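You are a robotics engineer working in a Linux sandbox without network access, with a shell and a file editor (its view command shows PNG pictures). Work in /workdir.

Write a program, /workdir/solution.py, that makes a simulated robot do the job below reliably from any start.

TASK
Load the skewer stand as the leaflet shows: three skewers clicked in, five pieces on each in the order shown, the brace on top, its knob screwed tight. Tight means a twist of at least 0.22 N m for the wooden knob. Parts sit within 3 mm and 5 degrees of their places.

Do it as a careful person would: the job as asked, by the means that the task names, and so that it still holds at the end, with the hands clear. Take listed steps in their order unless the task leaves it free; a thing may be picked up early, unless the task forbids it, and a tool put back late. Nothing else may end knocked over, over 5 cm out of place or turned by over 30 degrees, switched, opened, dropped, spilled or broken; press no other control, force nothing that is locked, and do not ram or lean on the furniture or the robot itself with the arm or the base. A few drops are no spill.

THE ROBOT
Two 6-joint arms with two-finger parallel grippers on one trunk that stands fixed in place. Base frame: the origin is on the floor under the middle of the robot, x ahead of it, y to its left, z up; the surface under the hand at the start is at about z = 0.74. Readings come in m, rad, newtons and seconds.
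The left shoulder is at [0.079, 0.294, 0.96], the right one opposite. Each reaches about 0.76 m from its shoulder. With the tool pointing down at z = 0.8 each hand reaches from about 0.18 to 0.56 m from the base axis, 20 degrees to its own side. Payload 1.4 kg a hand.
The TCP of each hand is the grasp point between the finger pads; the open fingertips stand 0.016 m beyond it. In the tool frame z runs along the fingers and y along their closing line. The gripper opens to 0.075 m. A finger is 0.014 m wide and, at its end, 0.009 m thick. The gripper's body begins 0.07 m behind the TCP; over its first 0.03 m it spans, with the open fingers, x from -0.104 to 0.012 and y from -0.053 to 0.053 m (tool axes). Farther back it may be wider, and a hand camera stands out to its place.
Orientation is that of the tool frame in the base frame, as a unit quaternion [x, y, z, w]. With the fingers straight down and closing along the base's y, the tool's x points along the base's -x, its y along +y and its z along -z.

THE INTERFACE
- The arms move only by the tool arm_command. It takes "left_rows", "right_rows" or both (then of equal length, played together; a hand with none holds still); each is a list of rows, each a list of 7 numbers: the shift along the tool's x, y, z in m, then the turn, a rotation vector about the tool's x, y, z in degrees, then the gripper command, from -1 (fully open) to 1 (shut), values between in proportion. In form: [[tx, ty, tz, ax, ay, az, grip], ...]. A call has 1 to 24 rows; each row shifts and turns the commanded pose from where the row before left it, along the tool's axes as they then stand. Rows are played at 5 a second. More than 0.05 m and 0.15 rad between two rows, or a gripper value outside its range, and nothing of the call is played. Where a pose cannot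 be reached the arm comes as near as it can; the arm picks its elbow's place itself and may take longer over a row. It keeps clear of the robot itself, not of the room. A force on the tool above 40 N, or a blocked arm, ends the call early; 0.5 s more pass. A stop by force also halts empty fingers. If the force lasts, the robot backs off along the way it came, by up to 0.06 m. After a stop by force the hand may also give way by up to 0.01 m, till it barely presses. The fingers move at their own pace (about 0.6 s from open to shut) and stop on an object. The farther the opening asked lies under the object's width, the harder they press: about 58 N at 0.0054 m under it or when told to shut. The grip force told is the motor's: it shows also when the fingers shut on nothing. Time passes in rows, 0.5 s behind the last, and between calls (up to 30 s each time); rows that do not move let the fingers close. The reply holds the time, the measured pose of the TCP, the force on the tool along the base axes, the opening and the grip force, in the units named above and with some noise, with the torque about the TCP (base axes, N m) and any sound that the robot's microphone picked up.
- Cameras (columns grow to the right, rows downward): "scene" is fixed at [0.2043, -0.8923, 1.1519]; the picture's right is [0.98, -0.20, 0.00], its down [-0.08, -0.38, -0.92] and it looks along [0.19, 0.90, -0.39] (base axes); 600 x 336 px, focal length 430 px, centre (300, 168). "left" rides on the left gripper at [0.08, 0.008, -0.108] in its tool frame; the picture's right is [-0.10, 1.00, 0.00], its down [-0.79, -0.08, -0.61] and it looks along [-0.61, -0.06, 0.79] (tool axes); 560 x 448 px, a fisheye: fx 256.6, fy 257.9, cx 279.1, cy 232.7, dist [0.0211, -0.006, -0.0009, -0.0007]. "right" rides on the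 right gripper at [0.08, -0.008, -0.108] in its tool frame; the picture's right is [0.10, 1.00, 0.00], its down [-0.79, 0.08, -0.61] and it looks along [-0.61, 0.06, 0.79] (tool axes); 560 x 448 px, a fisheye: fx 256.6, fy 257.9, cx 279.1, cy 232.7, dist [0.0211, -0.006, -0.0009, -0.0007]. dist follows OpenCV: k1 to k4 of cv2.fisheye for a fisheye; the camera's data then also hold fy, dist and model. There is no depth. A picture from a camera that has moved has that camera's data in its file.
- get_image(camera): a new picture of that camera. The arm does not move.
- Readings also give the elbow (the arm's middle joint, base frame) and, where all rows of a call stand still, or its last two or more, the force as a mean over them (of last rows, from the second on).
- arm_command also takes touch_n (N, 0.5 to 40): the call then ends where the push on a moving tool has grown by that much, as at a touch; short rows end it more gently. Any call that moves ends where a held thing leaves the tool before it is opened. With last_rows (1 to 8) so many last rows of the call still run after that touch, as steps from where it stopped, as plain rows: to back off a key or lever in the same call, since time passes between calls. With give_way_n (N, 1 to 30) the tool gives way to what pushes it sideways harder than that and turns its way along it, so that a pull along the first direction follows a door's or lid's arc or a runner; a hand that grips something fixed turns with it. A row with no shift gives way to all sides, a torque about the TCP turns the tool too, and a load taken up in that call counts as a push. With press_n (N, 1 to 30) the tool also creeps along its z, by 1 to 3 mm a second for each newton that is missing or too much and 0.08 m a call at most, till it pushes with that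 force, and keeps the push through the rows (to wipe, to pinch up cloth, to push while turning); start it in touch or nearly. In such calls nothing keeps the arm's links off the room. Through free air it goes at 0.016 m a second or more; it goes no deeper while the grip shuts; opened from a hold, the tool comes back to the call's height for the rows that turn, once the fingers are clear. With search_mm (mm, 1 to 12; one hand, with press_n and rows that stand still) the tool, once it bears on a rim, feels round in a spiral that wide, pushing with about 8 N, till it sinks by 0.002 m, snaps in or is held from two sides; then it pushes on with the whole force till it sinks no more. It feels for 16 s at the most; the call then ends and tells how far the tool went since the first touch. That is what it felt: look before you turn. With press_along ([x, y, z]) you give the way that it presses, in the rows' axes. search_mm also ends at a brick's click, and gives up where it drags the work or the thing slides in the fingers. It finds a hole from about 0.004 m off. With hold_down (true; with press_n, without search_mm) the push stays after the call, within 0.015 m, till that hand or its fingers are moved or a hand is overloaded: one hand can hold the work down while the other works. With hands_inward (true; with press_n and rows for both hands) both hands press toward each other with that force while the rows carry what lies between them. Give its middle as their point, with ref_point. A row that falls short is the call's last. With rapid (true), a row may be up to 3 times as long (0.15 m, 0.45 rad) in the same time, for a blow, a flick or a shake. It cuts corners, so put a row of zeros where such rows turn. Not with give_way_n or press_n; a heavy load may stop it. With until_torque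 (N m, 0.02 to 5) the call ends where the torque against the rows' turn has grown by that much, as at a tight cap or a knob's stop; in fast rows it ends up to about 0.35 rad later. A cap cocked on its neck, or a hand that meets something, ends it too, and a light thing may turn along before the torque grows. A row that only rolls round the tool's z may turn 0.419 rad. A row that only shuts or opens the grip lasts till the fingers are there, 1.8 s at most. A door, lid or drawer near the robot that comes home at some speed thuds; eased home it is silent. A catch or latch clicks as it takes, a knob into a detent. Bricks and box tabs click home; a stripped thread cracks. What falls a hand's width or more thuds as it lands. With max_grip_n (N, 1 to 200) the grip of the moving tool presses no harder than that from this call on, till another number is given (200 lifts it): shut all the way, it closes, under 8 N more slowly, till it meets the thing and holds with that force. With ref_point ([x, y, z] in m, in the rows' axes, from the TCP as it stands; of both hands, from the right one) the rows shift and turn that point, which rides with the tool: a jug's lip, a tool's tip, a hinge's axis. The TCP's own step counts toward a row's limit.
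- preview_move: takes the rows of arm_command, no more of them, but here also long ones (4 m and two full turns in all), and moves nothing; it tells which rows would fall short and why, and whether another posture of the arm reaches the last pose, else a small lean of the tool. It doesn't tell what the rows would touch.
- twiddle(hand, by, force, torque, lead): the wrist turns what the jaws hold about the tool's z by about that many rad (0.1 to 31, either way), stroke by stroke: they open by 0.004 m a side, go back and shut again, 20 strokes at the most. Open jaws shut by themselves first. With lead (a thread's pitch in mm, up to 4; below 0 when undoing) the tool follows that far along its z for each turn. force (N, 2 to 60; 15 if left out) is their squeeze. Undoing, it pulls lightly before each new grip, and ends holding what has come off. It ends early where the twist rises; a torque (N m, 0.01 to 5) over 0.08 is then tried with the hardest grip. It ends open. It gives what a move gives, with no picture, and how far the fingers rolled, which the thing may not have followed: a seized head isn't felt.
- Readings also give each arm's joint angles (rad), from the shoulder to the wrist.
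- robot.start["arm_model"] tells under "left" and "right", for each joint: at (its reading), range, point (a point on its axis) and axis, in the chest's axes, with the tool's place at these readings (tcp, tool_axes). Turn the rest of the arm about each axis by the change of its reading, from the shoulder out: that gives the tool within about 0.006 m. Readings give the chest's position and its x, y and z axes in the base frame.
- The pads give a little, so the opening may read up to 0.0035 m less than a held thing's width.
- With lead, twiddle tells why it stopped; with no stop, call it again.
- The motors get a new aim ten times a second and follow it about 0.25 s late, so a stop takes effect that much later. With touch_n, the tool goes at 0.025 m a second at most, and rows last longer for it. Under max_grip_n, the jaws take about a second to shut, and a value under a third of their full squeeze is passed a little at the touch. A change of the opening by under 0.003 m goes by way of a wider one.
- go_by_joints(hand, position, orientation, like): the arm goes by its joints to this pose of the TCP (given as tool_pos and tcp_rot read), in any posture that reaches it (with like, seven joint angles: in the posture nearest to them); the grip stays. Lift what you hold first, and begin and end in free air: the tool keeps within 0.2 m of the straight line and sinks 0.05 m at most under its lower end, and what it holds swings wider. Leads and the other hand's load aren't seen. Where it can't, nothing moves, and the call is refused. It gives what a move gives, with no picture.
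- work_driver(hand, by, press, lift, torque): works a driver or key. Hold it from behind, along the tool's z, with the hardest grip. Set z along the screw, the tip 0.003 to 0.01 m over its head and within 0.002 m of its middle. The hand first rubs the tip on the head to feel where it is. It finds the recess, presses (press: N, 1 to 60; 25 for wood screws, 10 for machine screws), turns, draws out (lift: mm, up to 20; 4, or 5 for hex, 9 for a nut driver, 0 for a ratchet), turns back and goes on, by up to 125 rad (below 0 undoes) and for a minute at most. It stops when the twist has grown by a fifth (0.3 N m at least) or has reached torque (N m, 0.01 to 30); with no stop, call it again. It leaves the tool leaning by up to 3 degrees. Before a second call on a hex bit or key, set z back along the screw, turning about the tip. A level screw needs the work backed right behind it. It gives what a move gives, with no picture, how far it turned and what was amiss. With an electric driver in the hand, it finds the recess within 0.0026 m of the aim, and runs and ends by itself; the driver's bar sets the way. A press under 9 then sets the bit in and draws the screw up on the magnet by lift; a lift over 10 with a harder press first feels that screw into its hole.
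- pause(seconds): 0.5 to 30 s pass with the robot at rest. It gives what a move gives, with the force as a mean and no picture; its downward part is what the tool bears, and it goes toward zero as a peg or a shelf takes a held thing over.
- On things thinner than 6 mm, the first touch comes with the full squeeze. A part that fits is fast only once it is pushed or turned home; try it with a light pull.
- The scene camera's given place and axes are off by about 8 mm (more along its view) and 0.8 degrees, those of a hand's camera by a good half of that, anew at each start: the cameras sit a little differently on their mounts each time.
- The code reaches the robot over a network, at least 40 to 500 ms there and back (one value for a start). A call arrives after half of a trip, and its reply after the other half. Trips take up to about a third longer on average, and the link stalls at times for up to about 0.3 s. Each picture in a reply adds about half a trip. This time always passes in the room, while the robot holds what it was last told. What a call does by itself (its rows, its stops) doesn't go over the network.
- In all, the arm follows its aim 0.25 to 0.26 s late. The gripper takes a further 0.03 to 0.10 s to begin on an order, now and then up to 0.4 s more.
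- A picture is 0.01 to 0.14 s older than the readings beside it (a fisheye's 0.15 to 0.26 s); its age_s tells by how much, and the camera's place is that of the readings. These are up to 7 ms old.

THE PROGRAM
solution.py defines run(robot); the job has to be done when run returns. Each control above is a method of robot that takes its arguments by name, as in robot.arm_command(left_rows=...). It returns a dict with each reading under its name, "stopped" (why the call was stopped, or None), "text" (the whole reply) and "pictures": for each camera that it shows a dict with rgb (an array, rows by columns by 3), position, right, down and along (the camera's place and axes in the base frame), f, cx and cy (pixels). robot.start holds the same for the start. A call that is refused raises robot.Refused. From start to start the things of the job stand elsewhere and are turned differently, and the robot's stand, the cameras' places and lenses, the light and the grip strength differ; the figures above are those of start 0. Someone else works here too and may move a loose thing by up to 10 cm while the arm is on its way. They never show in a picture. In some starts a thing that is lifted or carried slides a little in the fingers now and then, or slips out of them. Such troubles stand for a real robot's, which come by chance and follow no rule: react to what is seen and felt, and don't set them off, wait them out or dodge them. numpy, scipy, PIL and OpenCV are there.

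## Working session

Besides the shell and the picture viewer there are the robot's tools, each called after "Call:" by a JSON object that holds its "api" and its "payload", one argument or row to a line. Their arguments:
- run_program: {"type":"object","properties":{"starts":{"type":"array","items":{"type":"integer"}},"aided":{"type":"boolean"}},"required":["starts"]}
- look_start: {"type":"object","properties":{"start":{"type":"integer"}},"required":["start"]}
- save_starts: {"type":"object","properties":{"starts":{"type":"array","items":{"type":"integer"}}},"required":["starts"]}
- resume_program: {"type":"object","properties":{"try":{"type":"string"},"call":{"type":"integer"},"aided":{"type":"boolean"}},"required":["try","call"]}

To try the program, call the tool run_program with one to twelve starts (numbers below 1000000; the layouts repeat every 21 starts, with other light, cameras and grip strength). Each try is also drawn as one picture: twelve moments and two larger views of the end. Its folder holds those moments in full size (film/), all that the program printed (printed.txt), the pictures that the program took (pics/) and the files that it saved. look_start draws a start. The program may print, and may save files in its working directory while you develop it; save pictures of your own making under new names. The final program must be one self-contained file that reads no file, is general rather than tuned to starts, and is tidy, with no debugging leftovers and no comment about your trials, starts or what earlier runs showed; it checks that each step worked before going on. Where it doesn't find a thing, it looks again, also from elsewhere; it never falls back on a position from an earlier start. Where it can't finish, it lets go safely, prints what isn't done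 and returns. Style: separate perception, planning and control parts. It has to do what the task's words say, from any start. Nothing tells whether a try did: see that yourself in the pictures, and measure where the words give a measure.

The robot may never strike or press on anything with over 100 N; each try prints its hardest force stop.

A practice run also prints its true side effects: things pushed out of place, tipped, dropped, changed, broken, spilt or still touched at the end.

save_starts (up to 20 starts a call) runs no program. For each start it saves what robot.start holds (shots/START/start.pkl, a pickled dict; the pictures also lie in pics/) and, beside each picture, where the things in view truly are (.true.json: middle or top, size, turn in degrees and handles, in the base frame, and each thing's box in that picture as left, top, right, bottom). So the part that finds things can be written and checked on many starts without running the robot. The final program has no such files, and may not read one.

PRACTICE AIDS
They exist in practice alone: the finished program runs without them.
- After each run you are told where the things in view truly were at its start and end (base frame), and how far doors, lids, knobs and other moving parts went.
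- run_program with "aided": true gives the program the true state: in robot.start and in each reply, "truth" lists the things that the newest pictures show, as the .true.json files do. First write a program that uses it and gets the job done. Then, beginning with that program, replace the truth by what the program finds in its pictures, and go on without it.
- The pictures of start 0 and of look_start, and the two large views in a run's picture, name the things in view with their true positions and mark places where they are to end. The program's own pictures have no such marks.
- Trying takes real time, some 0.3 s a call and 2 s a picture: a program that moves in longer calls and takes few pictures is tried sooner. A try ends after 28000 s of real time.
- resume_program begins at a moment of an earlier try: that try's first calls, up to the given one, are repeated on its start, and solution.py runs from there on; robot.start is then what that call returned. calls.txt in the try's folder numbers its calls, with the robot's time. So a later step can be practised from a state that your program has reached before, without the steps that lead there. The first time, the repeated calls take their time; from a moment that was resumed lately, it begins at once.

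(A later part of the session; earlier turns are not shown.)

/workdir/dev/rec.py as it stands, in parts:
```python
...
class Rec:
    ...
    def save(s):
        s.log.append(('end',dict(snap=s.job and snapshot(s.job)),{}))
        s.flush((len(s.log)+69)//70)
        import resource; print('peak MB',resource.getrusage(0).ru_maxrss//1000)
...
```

View /workdir/runs/049_start539/film.png

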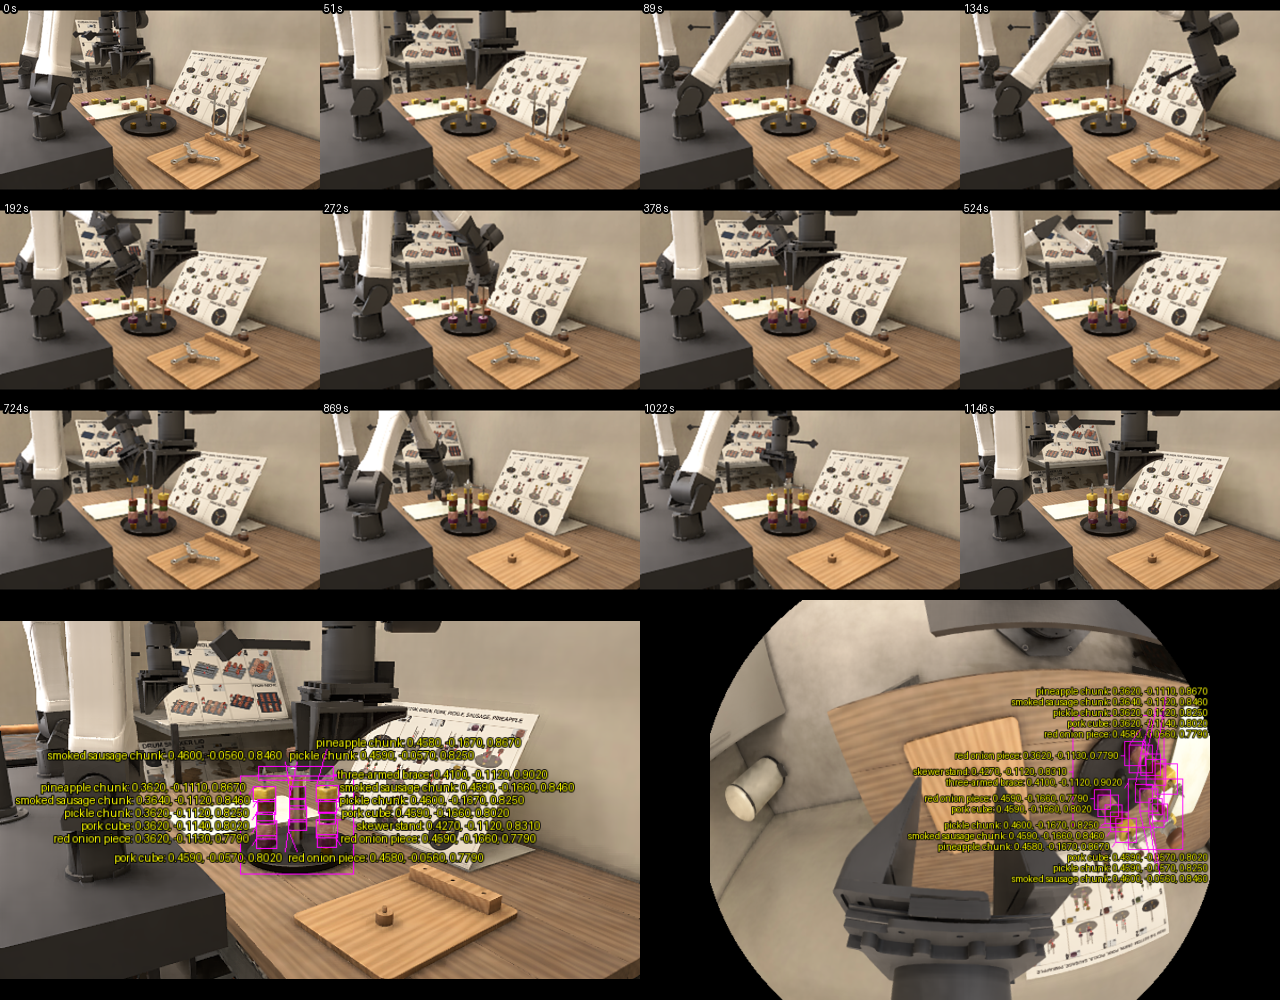

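```bash
cd /workdir; ls runs/049_start539 runs/049_start539/film; cp solution.py final_050.py; mkdir -p dev_bak_050; cp dev/m[0-9]*.py dev_bak_050/; grep -nE "^\[|Setback|set down" runs/049_start539/printed.txt | tail -8 | cut -c1-160
```

```text
runs/049_start539:
calls.txt
film
film.png
log_00.pkl
log_01.pkl
log_02.pkl
log_03.pkl
log_04.pkl
log_05.pkl
log_06.pkl
log_07.pkl
log_08.pkl
pics
printed.txt
solution.py

runs/049_start539/film:
00_0s.png
01_51s.png
02_89s.png
03_134s.png
04_192s.png
05_272s.png
06_378s.png
07_524s.png
08_724s.png
09_869s.png
10_1022s.png
11_1146s.png
401:[422 764s] knob right [ 650.03 -381.65  746.79] to [ 320.44 -268.91  758.08] cost 9.53 tilt 44 hold -44
408:    set down [4.25 4.64 0.6 ]
409:[438 801s] knob right [ 320.44 -268.91  758.08] to [420.15  90.15 778.77] cost 2.14 tilt 30 hold 70
412:Setback with the knob: it lies otherwise than it seemed
413:[441 828s] knob right [ 317.13 -260.31  759.41] to [418.27  88.27 777.  ] cost 0.93 tilt 31 hold 38
420:    set down [4.24 1.31 3.43]
421:[457 877s] knob right [418.27  88.27 777.  ] to [ 432.66 -112.    944.  ] cost 0.30 tilt 25 hold 25
453:[487] tighten right angle 3.32 tilt 5 [ 431.42 -111.45  945.09]
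```

Call:
{"api": "run_program", "payload": {
  "starts": [1000,1001,1002,1003,1004,1005,1006,1007,1008,1009,1010,1011]
}}

```text
start 1000: the program ran to its end; ended at 949 s after 540 calls; force stops 0; side effects: none; picture: runs/050_start1000/film.png
truly, at the start (base frame, m): skewer stand middle [0.365, -0.12, 0.831], turned -90.0 degrees; three-armed brace middle [0.307, -0.516, 0.753], turned -16.0 degrees; red onion piece middle [0.417, 0.28, 0.749], turned 132.0 degrees; red onion piece middle [0.498, 0.298, 0.749], turned -90.0 degrees; red onion piece middle [0.254, 0.149, 0.759], turned -78.0 degrees; pork cube middle [0.561, 0.262, 0.753], turned 130.0 degrees; pork cube middle [0.526, -0.068, 0.753], turned 154.0 degrees; pork cube middle [0.217, -0.023, 0.753], turned 171.0 degrees; pickle chunk middle [0.201, 0.245, 0.749], turned 21.0 degrees; pickle chunk middle [0.569, 0.192, 0.749], turned 89.0 degrees; pickle chunk middle [0.338, 0.269, 0.754], turned -146.0 degrees; smoked sausage chunk middle [0.246, 0.3, 0.751], turned -113.0 degrees; smoked sausage chunk middle [0.52, 0.177, 0.761], turned 164.0 degrees; smoked sausage chunk middle [0.428, 0.026, 0.751], turned 105.0 degrees; pineapple chunk middle [0.488, 0.123, 0.76], turned -141.0 degrees; pineapple chunk middle [0.261, 0.206, 0.76], turned -94.0 degrees
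truly, at the end (base frame, m): skewer stand middle [0.365, -0.12, 0.831], turned -90.0 degrees; three-armed brace middle [0.373, -0.134, 0.902], turned 31.0 degrees; red onion piece middle [0.301, -0.121, 0.779], turned -168.0 degrees; red onion piece middle [0.397, -0.064, 0.779], turned -129.0 degrees; red onion piece middle [0.396, -0.176, 0.779], turned -165.0 degrees; pork cube middle [0.302, -0.12, 0.802], turned 2.0 degrees; pork cube middle [0.396, -0.064, 0.802], turned 165.0 degrees; pork cube middle [0.396, -0.176, 0.802], turned 89.0 degrees; pickle chunk middle [0.3, -0.121, 0.825], turned -145.0 degrees; pickle chunk middle [0.397, -0.176, 0.825], turned 12.0 degrees; pickle chunk middle [0.396, -0.064, 0.825], turned 117.0 degrees; smoked sausage chunk middle [0.301, -0.119, 0.846], turned -113.0 degrees; smoked sausage chunk middle [0.397, -0.064, 0.846], turned 145.0 degrees; smoked sausage chunk middle [0.396, -0.176, 0.846], turned 6.0 degrees; pineapple chunk middle [0.301, -0.119, 0.867], turned -149.0 degrees; pineapple chunk middle [0.396, -0.176, 0.867], turned -166.0 degrees
The stand is loaded and its knob is tight.

start 1001: the program ran to its end; ended at 1361 s after 657 calls; force stops 0; side effects: none; picture: runs/050_start1001/film.png
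truly, at the start (base frame, m): skewer stand middle [0.427, -0.112, 0.831], turned -90.0 degrees; three-armed brace middle [0.376, -0.421, 0.773], turned -84.0 degrees; red onion piece middle [0.296, 0.292, 0.749], turned 52.0 degrees; red onion piece middle [0.637, 0.266, 0.749], turned -24.0 degrees; red onion piece middle [0.416, 0.298, 0.749], turned 90.0 degrees; pork cube middle [0.431, 0.11, 0.763], turned 3.0 degrees; pork cube middle [0.551, 0.074, 0.763], turned -158.0 degrees; pork cube middle [0.243, 0.024, 0.753], turned 5.0 degrees; pickle chunk middle [0.431, 0.226, 0.759], turned -129.0 degrees; pickle chunk middle [0.501, 0.302, 0.749], turned 96.0 degrees; pickle chunk middle [0.368, 0.233, 0.759], turned 52.0 degrees; smoked sausage chunk middle [0.615, 0.182, 0.751], turned -56.0 degrees; smoked sausage chunk middle [0.644, 0.124, 0.751], turned -99.0 degrees; smoked sausage chunk middle [0.566, -0.03, 0.751], turned 99.0 degrees; pineapple chunk middle [0.478, 0.057, 0.76], turned 92.0 degrees; pineapple chunk middle [0.351, 0.307, 0.75], turned -83.0 degrees
truly, at the end (base frame, m): skewer stand middle [0.427, -0.112, 0.831], turned -90.0 degrees; three-armed brace middle [0.41, -0.112, 0.902], turned -90.0 degrees; red onion piece middle [0.459, -0.168, 0.779], turned 22.0 degrees; red onion piece middle [0.363, -0.112, 0.779], turned -35.0 degrees; red onion piece middle [0.458, -0.056, 0.779], turned 53.0 degrees; pork cube middle [0.46, -0.167, 0.802], turned 31.0 degrees; pork cube middle [0.458, -0.057, 0.802], turned 135.0 degrees; pork cube middle [0.362, -0.113, 0.802], turned 132.0 degrees; pickle chunk middle [0.458, -0.057, 0.825], turned -169.0 degrees; pickle chunk middle [0.362, -0.111, 0.825], turned 23.0 degrees; pickle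 chunk middle [0.458, -0.167, 0.825], turned 17.0 degrees; smoked sausage chunk middle [0.363, -0.113, 0.846], turned -121.0 degrees; smoked sausage chunk middle [0.459, -0.056, 0.846], turned -112.0 degrees; smoked sausage chunk middle [0.458, -0.168, 0.846], turned 61.0 degrees; pineapple chunk middle [0.458, -0.167, 0.867], turned 120.0 degrees; pineapple chunk middle [0.457, -0.057, 0.867], turned -45.0 degrees
Setback with the knob: the jaws missed it
Setback with the knob: the jaws missed it
Setback with the knob: it isn't where it was
Setback with the knob: it isn't to be seen
The stand is loaded and its knob is tight.

start 1002: the program ran to its end; ended at 1411 s after 788 calls; force stops 0; side effects: none; picture: runs/050_start1002/film.png
truly, at the start (base frame, m): skewer stand middle [0.415, -0.12, 0.831], turned -90.0 degrees; three-armed brace middle [0.362, -0.565, 0.75], turned -9.0 degrees; red onion piece middle [0.451, 0.027, 0.749], turned 142.0 degrees; red onion piece middle [0.444, 0.184, 0.759], turned 172.0 degrees; red onion piece middle [0.3, 0.306, 0.749], turned -120.0 degrees; pork cube middle [0.412, 0.281, 0.755], turned -23.0 degrees; pork cube middle [0.565, -0.182, 0.753], turned -126.0 degrees; pork cube middle [0.653, 0.137, 0.753], turned -9.0 degrees; pickle chunk middle [0.631, 0.238, 0.749], turned 51.0 degrees; pickle chunk middle [0.53, 0.224, 0.759], turned 93.0 degrees; pickle chunk middle [0.573, 0.05, 0.759], turned -150.0 degrees; smoked sausage chunk middle [0.572, -0.129, 0.751], turned -179.0 degrees; smoked sausage chunk middle [0.512, 0.028, 0.756], turned 101.0 degrees; smoked sausage chunk middle [0.326, 0.246, 0.761], turned -125.0 degrees; pineapple chunk middle [0.249, 0.202, 0.75], turned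 -60.0 degrees; pineapple chunk middle [0.511, 0.311, 0.75], turned 57.0 degrees
truly, at the end (base frame, m): skewer stand middle [0.415, -0.12, 0.831], turned -90.0 degrees; three-armed brace middle [0.423, -0.134, 0.902], turned 30.0 degrees; red onion piece middle [0.35, -0.12, 0.779], turned -147.0 degrees; red onion piece middle [0.448, -0.175, 0.779], turned 119.0 degrees; red onion piece middle [0.446, -0.064, 0.779], turned -98.0 degrees; pork cube middle [0.446, -0.064, 0.802], turned -15.0 degrees; pork cube middle [0.446, -0.175, 0.802], turned 108.0 degrees; pork cube middle [0.352, -0.12, 0.802], turned -42.0 degrees; pickle chunk middle [0.448, -0.066, 0.825], turned 25.0 degrees; pickle chunk middle [0.351, -0.121, 0.825], turned 29.0 degrees; pickle chunk middle [0.446, -0.175, 0.825], turned 149.0 degrees; smoked sausage chunk middle [0.446, -0.064, 0.846], turned 168.0 degrees; smoked sausage chunk middle [0.448, -0.176, 0.846], turned 100.0 degrees; smoked sausage chunk middle [0.35, -0.119, 0.846], turned -167.0 degrees; pineapple chunk middle [0.446, -0.175, 0.867], turned -164.0 degrees; pineapple chunk middle [0.352, -0.119, 0.867], turned 29.0 degrees
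Setback with the pork: it lies otherwise than it seemed
Setback with the pork: it lies otherwise than it seemed
Setback with the pork: it lies otherwise than it seemed
Setback with the pork: it slipped out of the jaws
Setback with the sausage: out of reach
Setback with the sausage: it slipped out of the jaws
Setback with the sausage: it slipped out of the jaws
Setback with the sausage: it isn't to be seen
Setback with the sausage: it isn't to be seen
Setback with the sausage: it lies otherwise than it seemed
The stand is loaded and its knob is tight.

start 1003: the program ran to its end; ended at 1072 s after 562 calls; force stops 0; side effects: none; picture: runs/050_start1003/film.png
truly, at the start (base frame, m): skewer stand middle [0.413, -0.118, 0.831], turned -91.0 degrees; three-armed brace middle [0.339, -0.378, 0.773], turned -99.0 degrees; red onion piece middle [0.503, 0.165, 0.759], turned 98.0 degrees; red onion piece middle [0.474, 0.036, 0.757], turned 46.0 degrees; red onion piece middle [0.503, 0.226, 0.759], turned 153.0 degrees; pork cube middle [0.367, 0.267, 0.759], turned -64.0 degrees; pork cube middle [0.546, 0.053, 0.763], turned -123.0 degrees; pork cube middle [0.553, -0.014, 0.753], turned 2.0 degrees; pickle chunk middle [0.276, 0.273, 0.749], turned -110.0 degrees; pickle chunk middle [0.641, 0.255, 0.749], turned 62.0 degrees; pickle chunk middle [0.505, 0.293, 0.749], turned 66.0 degrees; smoked sausage chunk middle [0.431, 0.201, 0.761], turned -35.0 degrees; smoked sausage chunk middle [0.347, 0.188, 0.761], turned -68.0 degrees; smoked sausage chunk middle [0.447, 0.315, 0.751], turned -78.0 degrees; pineapple chunk middle [0.631, 0.173, 0.75], turned 102.0 degrees; pineapple chunk middle [0.244, 0.188, 0.75], turned -153.0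 degrees
truly, at the end (base frame, m): skewer stand middle [0.359, -0.093, 0.831], turned -93.0 degrees; three-armed brace middle [0.343, -0.093, 0.902], turned -93.0 degrees; red onion piece middle [0.295, -0.09, 0.779], turned 125.0 degrees; red onion piece middle [0.389, -0.149, 0.779], turned -69.0 degrees; red onion piece middle [0.394, -0.038, 0.779], turned 137.0 degrees; pork cube middle [0.294, -0.089, 0.802], turned -106.0 degrees; pork cube middle [0.389, -0.15, 0.802], turned -151.0 degrees; pork cube middle [0.395, -0.04, 0.802], turned 50.0 degrees; pickle chunk middle [0.388, -0.151, 0.825], turned -166.0 degrees; pickle chunk middle [0.394, -0.038, 0.825], turned 32.0 degrees; pickle chunk middle [0.295, -0.089, 0.825], turned -22.0 degrees; smoked sausage chunk middle [0.394, -0.038, 0.846], turned -58.0 degrees; smoked sausage chunk middle [0.388, -0.15, 0.846], turned -97.0 degrees; smoked sausage chunk middle [0.294, -0.089, 0.846], turned -158.0 degrees; pineapple chunk middle [0.389, -0.149, 0.867], turned 40.0 degrees; pineapple chunk middle [0.294, -0.089, 0.867], turned 11.0 degrees
Setback with the onion: it slipped out of the jaws
The stand is loaded and its knob is tight.

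start 1004: the program ran to its end; ended at 1059 s after 560 calls; force stops 0; side effects: none; picture: runs/050_start1004/film.png
truly, at the start (base frame, m): skewer stand middle [0.465, -0.07, 0.831], turned -90.0 degrees; three-armed brace middle [0.407, -0.389, 0.773], turned -69.0 degrees; red onion piece middle [0.416, 0.135, 0.759], turned -91.0 degrees; red onion piece middle [0.59, 0.293, 0.759], turned 21.0 degrees; red onion piece middle [0.297, 0.252, 0.749], turned 103.0 degrees; pork cube middle [0.671, 0.216, 0.753], turned 31.0 degrees; pork cube middle [0.663, 0.328, 0.753], turned 31.0 degrees; pork cube middle [0.302, 0.029, 0.753], turned 35.0 degrees; pickle chunk middle [0.443, 0.348, 0.749], turned -25.0 degrees; pickle chunk middle [0.626, -0.075, 0.749], turned 113.0 degrees; pickle chunk middle [0.55, 0.194, 0.759], turned 154.0 degrees; smoked sausage chunk middle [0.526, 0.348, 0.751], turned -16.0 degrees; smoked sausage chunk middle [0.365, 0.292, 0.761], turned -7.0 degrees; smoked sausage chunk middle [0.578, 0.079, 0.756], turned -174.0 degrees; pineapple chunk middle [0.338, 0.342, 0.75], turned -106.0 degrees; pineapple chunk middle [0.617, -0.008, 0.75], turned -136.0 degrees
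truly, at the end (base frame, m): skewer stand middle [0.465, -0.07, 0.831], turned -90.0 degrees; three-armed brace middle [0.473, -0.084, 0.902], turned 30.0 degrees; red onion piece middle [0.497, -0.126, 0.779], turned -114.0 degrees; red onion piece middle [0.497, -0.015, 0.779], turned -2.0 degrees; red onion piece middle [0.401, -0.07, 0.779], turned -41.0 degrees; pork cube middle [0.498, -0.015, 0.802], turned -30.0 degrees; pork cube middle [0.402, -0.07, 0.802], turned -44.0 degrees; pork cube middle [0.496, -0.126, 0.802], turned -94.0 degrees; pickle chunk middle [0.498, -0.015, 0.825], turned -62.0 degrees; pickle chunk middle [0.497, -0.126, 0.825], turned 87.0 degrees; pickle chunk middle [0.401, -0.069, 0.825], turned 98.0 degrees; smoked sausage chunk middle [0.402, -0.07, 0.846], turned -60.0 degrees; smoked sausage chunk middle [0.498, -0.015, 0.846], turned -27.0 degrees; smoked sausage chunk middle [0.496, -0.126, 0.846], turned -127.0 degrees; pineapple chunk middle [0.4, -0.069, 0.867], turned 134.0 degrees; pineapple chunk middle [0.497, -0.124, 0.867], turned -137.0 degrees
The stand is loaded and its knob is tight.

start 1005: the program ran to its end; ended at 956 s after 532 calls; force stops 0; side effects: none; picture: runs/050_start1005/film.png
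truly, at the start (base frame, m): skewer stand middle [0.465, -0.07, 0.831], turned -90.0 degrees; three-armed brace middle [0.533, -0.494, 0.75], turned 18.0 degrees; red onion piece middle [0.452, 0.256, 0.759], turned 149.0 degrees; red onion piece middle [0.692, 0.272, 0.749], turned -98.0 degrees; red onion piece middle [0.559, 0.139, 0.759], turned 137.0 degrees; pork cube middle [0.449, 0.341, 0.753], turned 96.0 degrees; pork cube middle [0.65, 0.35, 0.753], turned -107.0 degrees; pork cube middle [0.549, 0.258, 0.763], turned -29.0 degrees; pickle chunk middle [0.577, 0.349, 0.749], turned 123.0 degrees; pickle chunk middle [0.626, 0.047, 0.749], turned -126.0 degrees; pickle chunk middle [0.324, 0.282, 0.759], turned -41.0 degrees; smoked sausage chunk middle [0.499, 0.32, 0.756], turned 88.0 degrees; smoked sausage chunk middle [0.293, 0.18, 0.751], turned 126.0 degrees; smoked sausage chunk middle [0.633, 0.232, 0.761], turned 85.0 degrees; pineapple chunk middle [0.301, 0.101, 0.75], turned -173.0 degrees; pineapple chunk middle [0.491, 0.103, 0.76], turned 116.0 degrees
truly, at the end (base frame, m): skewer stand middle [0.465, -0.07, 0.831], turned -90.0 degrees; three-armed brace middle [0.473, -0.084, 0.902], turned 31.0 degrees; red onion piece middle [0.496, -0.125, 0.779], turned 118.0 degrees; red onion piece middle [0.497, -0.015, 0.779], turned -171.0 degrees; red onion piece middle [0.401, -0.07, 0.779], turned 130.0 degrees; pork cube middle [0.498, -0.014, 0.802], turned 44.0 degrees; pork cube middle [0.498, -0.126, 0.802], turned -138.0 degrees; pork cube middle [0.401, -0.069, 0.802], turned -18.0 degrees; pickle chunk middle [0.401, -0.07, 0.825], turned 46.0 degrees; pickle chunk middle [0.496, -0.014, 0.825], turned -98.0 degrees; pickle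 chunk middle [0.497, -0.126, 0.825], turned -79.0 degrees; smoked sausage chunk middle [0.401, -0.069, 0.846], turned -9.0 degrees; smoked sausage chunk middle [0.496, -0.125, 0.846], turned 100.0 degrees; smoked sausage chunk middle [0.498, -0.014, 0.846], turned 61.0 degrees; pineapple chunk middle [0.4, -0.07, 0.867], turned -119.0 degrees; pineapple chunk middle [0.497, -0.126, 0.867], turned 118.0 degrees
Setback with the onion: it isn't where it was
The stand is loaded and its knob is tight.

start 1006: the program ran to its end; ended at 1137 s after 536 calls; force stops 0; side effects: none; picture: runs/050_start1006/film.png
truly, at the start (base frame, m): skewer stand middle [0.465, -0.07, 0.831], turned -90.0 degrees; three-armed brace middle [0.402, -0.352, 0.773], turned -92.0 degrees; red onion piece middle [0.416, 0.135, 0.759], turned -91.0 degrees; red onion piece middle [0.31, 0.353, 0.749], turned 73.0 degrees; red onion piece middle [0.367, 0.237, 0.759], turned 171.0 degrees; pork cube middle [0.674, 0.334, 0.753], turned 58.0 degrees; pork cube middle [0.654, 0.203, 0.759], turned 117.0 degrees; pork cube middle [0.536, 0.367, 0.753], turned 20.0 degrees; pickle chunk middle [0.512, 0.073, 0.749], turned -71.0 degrees; pickle chunk middle [0.292, -0.013, 0.749], turned 178.0 degrees; pickle chunk middle [0.368, 0.319, 0.755], turned -92.0 degrees; smoked sausage chunk middle [0.436, 0.244, 0.761], turned 80.0 degrees; smoked sausage chunk middle [0.603, 0.347, 0.751], turned 13.0 degrees; smoked sausage chunk middle [0.539, 0.255, 0.761], turned -170.0 degrees; pineapple chunk middle [0.294, 0.056, 0.75], turned -71.0 degrees; pineapple chunk middle [0.354, 0.135, 0.76], turned -101.0 degrees
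truly, at the end (base frame, m): skewer stand middle [0.465, -0.07, 0.831], turned -90.0 degrees; three-armed brace middle [0.449, -0.071, 0.902], turned -89.0 degrees; red onion piece middle [0.497, -0.124, 0.779], turned -114.0 degrees; red onion piece middle [0.4, -0.069, 0.779], turned 9.0 degrees; red onion piece middle [0.498, -0.015, 0.779], turned 172.0 degrees; pork cube middle [0.498, -0.126, 0.802], turned 28.0 degrees; pork cube middle [0.497, -0.016, 0.802], turned 62.0 degrees; pork cube middle [0.402, -0.069, 0.802], turned -102.0 degrees; pickle chunk middle [0.497, -0.015, 0.825], turned -12.0 degrees; pickle chunk middle [0.496, -0.125, 0.825], turned 158.0 degrees; pickle chunk middle [0.4, -0.069, 0.825], turned 127.0 degrees; smoked sausage chunk middle [0.401, -0.071, 0.846], turned 98.0 degrees; smoked sausage chunk middle [0.497, -0.126, 0.846], turned -21.0 degrees; smoked sausage chunk middle [0.498, -0.015, 0.846], turned 173.0 degrees; pineapple chunk middle [0.4, -0.071, 0.867], turned -166.0 degrees; pineapple chunk middle [0.496, -0.125, 0.867], turned -149.0 degrees
The stand is loaded and its knob is tight.

start 1007: the program ran to its end; ended at 1093 s after 588 calls; force stops 0; side effects: none; picture: runs/050_start1007/film.png
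truly, at the start (base frame, m): skewer stand middle [0.365, -0.12, 0.831], turned -90.0 degrees; three-armed brace middle [0.28, -0.424, 0.773], turned -88.0 degrees; red onion piece middle [0.345, 0.237, 0.759], turned -117.0 degrees; red onion piece middle [0.209, 0.224, 0.755], turned 100.0 degrees; red onion piece middle [0.469, 0.281, 0.749], turned 68.0 degrees; pork cube middle [0.526, -0.018, 0.753], turned 40.0 degrees; pork cube middle [0.542, 0.285, 0.753], turned 70.0 degrees; pork cube middle [0.398, 0.031, 0.759], turned 126.0 degrees; pickle chunk middle [0.268, 0.235, 0.759], turned 85.0 degrees; pickle chunk middle [0.421, 0.138, 0.759], turned 13.0 degrees; pickle chunk middle [0.192, 0.006, 0.749], turned -6.0 degrees; smoked sausage chunk middle [0.402, 0.285, 0.751], turned -92.0 degrees; smoked sausage chunk middle [0.477, 0.116, 0.761], turned 30.0 degrees; smoked sausage chunk middle [0.472, 0.018, 0.756], turned 1.0 degrees; pineapple chunk middle [0.265, 0.307, 0.75], turned 55.0 degrees; pineapple chunk middle [0.254, 0.085, 0.76], turned -101.0 degrees
truly, at the end (base frame, m): skewer stand middle [0.365, -0.12, 0.831], turned -90.0 degrees; three-armed brace middle [0.373, -0.134, 0.902], turned 29.0 degrees; red onion piece middle [0.396, -0.176, 0.779], turned -92.0 degrees; red onion piece middle [0.397, -0.065, 0.779], turned 153.0 degrees; red onion piece middle [0.302, -0.119, 0.779], turned 124.0 degrees; pork cube middle [0.396, -0.176, 0.802], turned 31.0 degrees; pork cube middle [0.301, -0.119, 0.802], turned 75.0 degrees; pork cube middle [0.397, -0.064, 0.802], turned 105.0 degrees; pickle chunk middle [0.397, -0.064, 0.825], turned 139.0 degrees; pickle chunk middle [0.301, -0.119, 0.825], turned 8.0 degrees; pickle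 chunk middle [0.396, -0.176, 0.825], turned -97.0 degrees; smoked sausage chunk middle [0.396, -0.064, 0.846], turned -78.0 degrees; smoked sausage chunk middle [0.301, -0.119, 0.846], turned -23.0 degrees; smoked sausage chunk middle [0.397, -0.176, 0.846], turned 112.0 degrees; pineapple chunk middle [0.397, -0.064, 0.867], turned 59.0 degrees; pineapple chunk middle [0.397, -0.176, 0.867], turned -164.0 degrees
Setback with the onion: it isn't where it was
Setback with the pork: it slipped out of the jaws
Setback with the pickle: it isn't where it was
The stand is loaded and its knob is tight.

start 1008: the program ran to its end; ended at 946 s after 501 calls; force stops 0; side effects: none; picture: runs/050_start1008/film.png
truly, at the start (base frame, m): skewer stand middle [0.365, -0.12, 0.831], turned -90.0 degrees; three-armed brace middle [0.282, -0.38, 0.773], turned -94.0 degrees; red onion piece middle [0.273, 0.31, 0.749], turned -139.0 degrees; red onion piece middle [0.554, 0.164, 0.754], turned 95.0 degrees; red onion piece middle [0.523, -0.075, 0.749], turned 141.0 degrees; pork cube middle [0.387, 0.277, 0.753], turned -17.0 degrees; pork cube middle [0.504, 0.086, 0.763], turned -90.0 degrees; pork cube middle [0.433, 0.21, 0.763], turned -72.0 degrees; pickle chunk middle [0.332, 0.233, 0.759], turned 105.0 degrees; pickle chunk middle [0.421, 0.028, 0.749], turned 18.0 degrees; pickle chunk middle [0.501, 0.169, 0.759], turned -7.0 degrees; smoked sausage chunk middle [0.532, 0.03, 0.756], turned -173.0 degrees; smoked sausage chunk middle [0.436, 0.083, 0.761], turned 81.0 degrees; smoked sausage chunk middle [0.444, 0.149, 0.761], turned -100.0 degrees; pineapple chunk middle [0.213, 0.287, 0.75], turned 79.0 degrees; pineapple chunk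 middle [0.469, 0.277, 0.75], turned -141.0 degrees
truly, at the end (base frame, m): skewer stand middle [0.365, -0.12, 0.831], turned -90.0 degrees; three-armed brace middle [0.349, -0.12, 0.902], turned -89.0 degrees; red onion piece middle [0.301, -0.119, 0.779], turned -89.0 degrees; red onion piece middle [0.397, -0.066, 0.779], turned 23.0 degrees; red onion piece middle [0.396, -0.176, 0.779], turned 35.0 degrees; pork cube middle [0.397, -0.065, 0.802], turned -140.0 degrees; pork cube middle [0.398, -0.176, 0.802], turned -60.0 degrees; pork cube middle [0.3, -0.119, 0.802], turned -106.0 degrees; pickle chunk middle [0.396, -0.176, 0.825], turned 74.0 degrees; pickle chunk middle [0.301, -0.119, 0.825], turned 34.0 degrees; pickle chunk middle [0.398, -0.065, 0.825], turned -20.0 degrees; smoked sausage chunk middle [0.396, -0.065, 0.846], turned 175.0 degrees; smoked sausage chunk middle [0.396, -0.176, 0.846], turned 72.0 degrees; smoked sausage chunk middle [0.301, -0.119, 0.846], turned -154.0 degrees; pineapple chunk middle [0.301, -0.121, 0.867], turned -90.0 degrees; pineapple chunk middle [0.396, -0.175, 0.867], turned -150.0 degrees
The stand is loaded and its knob is tight.

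start 1009: the program ran to its end; ended at 1113 s after 544 calls; force stops 0; side effects: none; picture: runs/050_start1009/film.png
truly, at the start (base frame, m): skewer stand middle [0.365, -0.12, 0.831], turned -90.0 degrees; three-armed brace middle [0.299, -0.398, 0.773], turned -84.0 degrees; red onion piece middle [0.234, 0.275, 0.749], turned 62.0 degrees; red onion piece middle [0.512, 0.293, 0.749], turned -119.0 degrees; red onion piece middle [0.389, 0.206, 0.759], turned -107.0 degrees; pork cube middle [0.369, 0.309, 0.753], turned -2.0 degrees; pork cube middle [0.51, -0.207, 0.753], turned -30.0 degrees; pork cube middle [0.456, 0.091, 0.763], turned 1.0 degrees; pickle chunk middle [0.316, 0.23, 0.759], turned -60.0 degrees; pickle chunk middle [0.399, 0.059, 0.759], turned -120.0 degrees; pickle chunk middle [0.319, 0.298, 0.749], turned 90.0 degrees; smoked sausage chunk middle [0.525, 0.083, 0.761], turned -82.0 degrees; smoked sausage chunk middle [0.509, 0.019, 0.751], turned -68.0 degrees; smoked sausage chunk middle [0.507, 0.211, 0.761], turned -64.0 degrees; pineapple chunk middle [0.418, 0.15, 0.76], turned -2.0 degrees; pineapple chunk middle [0.197, -0.065, 0.75], turned -64.0 degrees
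truly, at the end (base frame, m): skewer stand middle [0.365, -0.12, 0.831], turned -90.0 degrees; three-armed brace middle [0.348, -0.119, 0.902], turned -90.0 degrees; red onion piece middle [0.397, -0.065, 0.779], turned 53.0 degrees; red onion piece middle [0.301, -0.12, 0.779], turned 116.0 degrees; red onion piece middle [0.396, -0.174, 0.779], turned -144.0 degrees; pork cube middle [0.302, -0.12, 0.802], turned -29.0 degrees; pork cube middle [0.396, -0.175, 0.802], turned -105.0 degrees; pork cube middle [0.396, -0.064, 0.802], turned -30.0 degrees; pickle chunk middle [0.397, -0.064, 0.825], turned -47.0 degrees; pickle chunk middle [0.396, -0.176, 0.825], turned 171.0 degrees; pickle chunk middle [0.301, -0.119, 0.825], turned 48.0 degrees; smoked sausage chunk middle [0.397, -0.063, 0.846], turned -102.0 degrees; smoked sausage chunk middle [0.396, -0.176, 0.846], turned -102.0 degrees; smoked sausage chunk middle [0.3, -0.12, 0.846], turned -137.0 degrees; pineapple chunk middle [0.301, -0.119, 0.867], turned -61.0 degrees; pineapple chunk middle [0.396, -0.175, 0.867], turned 180.0 degrees
The stand is loaded and its knob is tight.

start 1010: the program ran to its end; ended at 1008 s after 546 calls; force stops 0; side effects: none; picture: runs/050_start1010/film.png
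truly, at the start (base frame, m): skewer stand middle [0.465, -0.07, 0.831], turned -90.0 degrees; three-armed brace middle [0.414, -0.33, 0.773], turned -90.0 degrees; red onion piece middle [0.539, 0.168, 0.759], turned 172.0 degrees; red onion piece middle [0.675, 0.209, 0.749], turned -91.0 degrees; red onion piece middle [0.354, 0.199, 0.759], turned -78.0 degrees; pork cube middle [0.496, 0.32, 0.759], turned -80.0 degrees; pork cube middle [0.629, -0.029, 0.753], turned -73.0 degrees; pork cube middle [0.302, 0.321, 0.753], turned -137.0 degrees; pickle chunk middle [0.514, 0.365, 0.749], turned -169.0 degrees; pickle chunk middle [0.627, 0.084, 0.755], turned 114.0 degrees; pickle chunk middle [0.444, 0.234, 0.759], turned 174.0 degrees; smoked sausage chunk middle [0.563, 0.075, 0.751], turned 170.0 degrees; smoked sausage chunk middle [0.653, 0.347, 0.751], turned -121.0 degrees; smoked sausage chunk middle [0.515, 0.222, 0.761], turned -173.0 degrees; pineapple chunk middle [0.296, 0.266, 0.75], turned -153.0 degrees; pineapple chunk middle [0.325, 0.029, 0.75], turned -27.0 degrees
truly, at the end (base frame, m): skewer stand middle [0.465, -0.069, 0.831], turned -90.0 degrees; three-armed brace middle [0.448, -0.07, 0.902], turned -89.0 degrees; red onion piece middle [0.401, -0.069, 0.779], turned 171.0 degrees; red onion piece middle [0.497, -0.014, 0.779], turned -114.0 degrees; red onion piece middle [0.498, -0.125, 0.779], turned -108.0 degrees; pork cube middle [0.497, -0.013, 0.802], turned 150.0 degrees; pork cube middle [0.497, -0.123, 0.802], turned -103.0 degrees; pork cube middle [0.401, -0.069, 0.802], turned -123.0 degrees; pickle chunk middle [0.401, -0.07, 0.825], turned 165.0 degrees; pickle chunk middle [0.496, -0.013, 0.825], turned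 114.0 degrees; pickle chunk middle [0.496, -0.124, 0.825], turned 154.0 degrees; smoked sausage chunk middle [0.498, -0.124, 0.846], turned -158.0 degrees; smoked sausage chunk middle [0.497, -0.013, 0.846], turned -147.0 degrees; smoked sausage chunk middle [0.401, -0.069, 0.846], turned 165.0 degrees; pineapple chunk middle [0.4, -0.069, 0.867], turned -135.0 degrees; pineapple chunk middle [0.497, -0.125, 0.867], turned -62.0 degrees
Setback with the pineapple: out of reach
The stand is loaded and its knob is tight.

start 1011: the program ran to its end; ended at 1060 s after 577 calls; force stops 0; side effects: none; picture: runs/050_start1011/film.png
truly, at the start (base frame, m): skewer stand middle [0.367, -0.116, 0.831], turned -92.0 degrees; three-armed brace middle [0.3, -0.397, 0.773], turned -86.0 degrees; red onion piece middle [0.444, 0.145, 0.759], turned 35.0 degrees; red onion piece middle [0.474, 0.288, 0.749], turned -108.0 degrees; red onion piece middle [0.391, 0.287, 0.749], turned -77.0 degrees; pork cube middle [0.267, 0.205, 0.763], turned -73.0 degrees; pork cube middle [0.511, -0.198, 0.753], turned 149.0 degrees; pork cube middle [0.382, 0.084, 0.763], turned -87.0 degrees; pickle chunk middle [0.555, 0.218, 0.754], turned 98.0 degrees; pickle chunk middle [0.541, 0.293, 0.749], turned 163.0 degrees; pickle chunk middle [0.41, 0.034, 0.755], turned 8.0 degrees; smoked sausage chunk middle [0.192, 0.158, 0.751], turned 0.0 degrees; smoked sausage chunk middle [0.331, 0.246, 0.761], turned 95.0 degrees; smoked sausage chunk middle [0.528, -0.092, 0.751], turned 50.0 degrees; pineapple chunk middle [0.383, 0.205, 0.76], turned -10.0 degrees; pineapple chunk middle [0.48, 0.211, 0.76], turned 45.0 degrees
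truly, at the end (base frame, m): skewer stand middle [0.366, -0.116, 0.831], turned -92.0 degrees; three-armed brace middle [0.35, -0.115, 0.902], turned -93.0 degrees; red onion piece middle [0.396, -0.172, 0.779], turned 84.0 degrees; red onion piece middle [0.4, -0.061, 0.779], turned -84.0 degrees; red onion piece middle [0.303, -0.113, 0.779], turned -38.0 degrees; pork cube middle [0.304, -0.113, 0.802], turned -17.0 degrees; pork cube middle [0.396, -0.172, 0.802], turned 76.0 degrees; pork cube middle [0.399, -0.061, 0.802], turned -45.0 degrees; pickle chunk middle [0.4, -0.061, 0.825], turned 60.0 degrees; pickle chunk middle [0.303, -0.114, 0.825], turned 96.0 degrees; pickle chunk middle [0.396, -0.172, 0.825], turned 153.0 degrees; smoked sausage chunk middle [0.4, -0.061, 0.846], turned 63.0 degrees; smoked sausage chunk middle [0.303, -0.113, 0.846], turned 34.0 degrees; smoked sausage chunk middle [0.397, -0.172, 0.846], turned 27.0 degrees; pineapple chunk middle [0.396, -0.172, 0.867], turned -63.0 degrees; pineapple chunk middle [0.401, -0.061, 0.867], turned 42.0 degrees
Setback with the skewer: it slipped out of the jaws
The stand is loaded and its knob is tight.
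```

```bash
cd /workdir; cmp solution.py final_050.py && echo same; ls runs | tail -15; ls runs/050_start1000/film
```

```text
same
049_start560
049_start563
049_start581
050_start1000
050_start1001
050_start1002
050_start1003
050_start1004
050_start1005
050_start1006
050_start1007
050_start1008
050_start1009
050_start1010
050_start1011
00_0s.png
01_49s.png
02_79s.png
03_117s.png
04_173s.png
05_221s.png
06_311s.png
07_388s.png
08_540s.png
09_744s.png
10_830s.png
11_949s.png
```

```bash
cd /workdir; cat > dev/_a.py <<'E'
import glob
from PIL import Image, ImageDraw
fs=[sorted(glob.glob(f'/workdir/runs/050_start{s}/film/11_*.png'))[0] for s in range(1000,1012)]
ims=[Image.open(f).convert('RGB') for f in fs]
print(ims[0].size)
w,h=ims[0].size
sc=500/w
W,H=int(w*sc),int(h*sc)
M=Image.new('RGB',(W*3,H*4))
for i,im in enumerate(ims):
    t=im.resize((W,H)); ImageDraw.Draw(t).text((4,4),str(1000+i),fill=(255,0,0))
    M.paste(t,((i%3)*W,(i//3)*H))
M.save('/workdir/v/a.png')
E
python3 dev/_a.py; ls runs/050_start1000 | head -20
```

```text
(640, 400)
calls.txt
film
film.png
pics
printed.txt
solution.py
```

View /workdir/v/a.png

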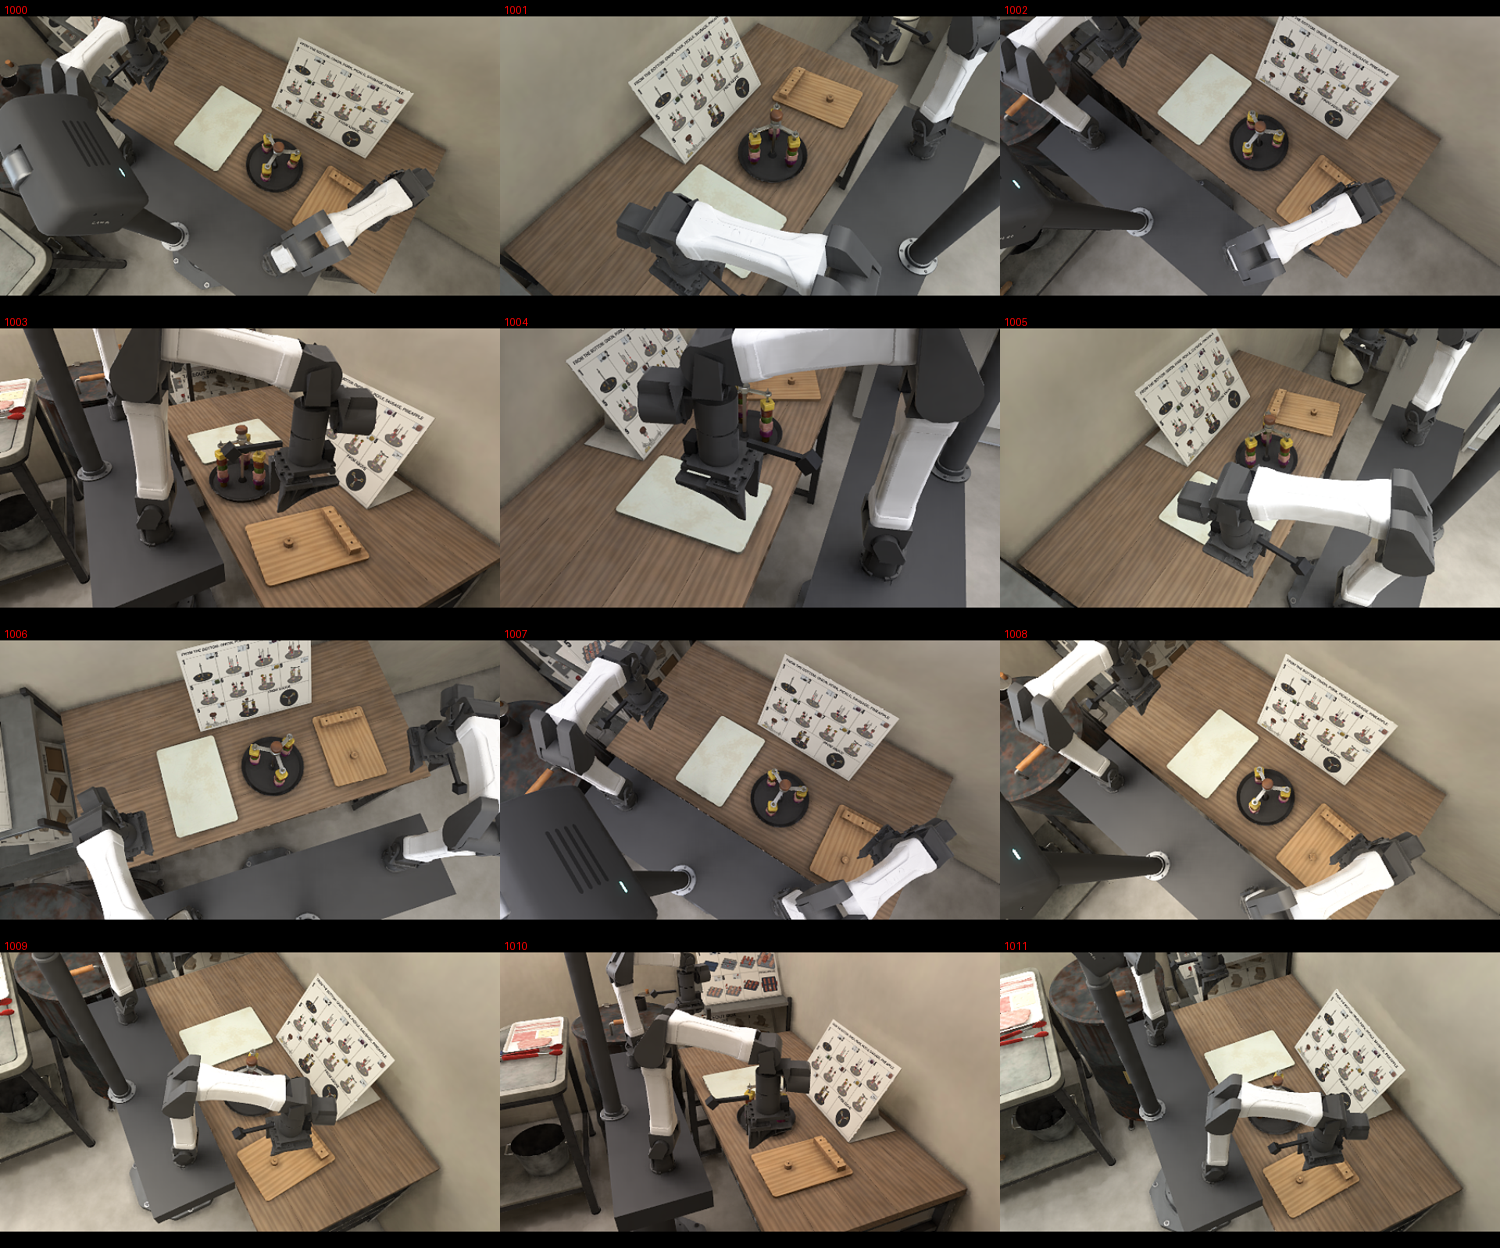

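```bash
cd /workdir; python3 -c "
from PIL import Image
im=Image.open('runs/050_start1009/film.png'); print(im.size)
"; ls runs/050_start1009/pics | tail -8; tail -12 runs/050_start1009/printed.txt
```

```text
(1280, 1000)
510_right.json
510_right.png
513_right.json
513_right.png
519_right.json
519_right.png
522_right.json
522_right.png
The stand is loaded and its knob is tight.
```

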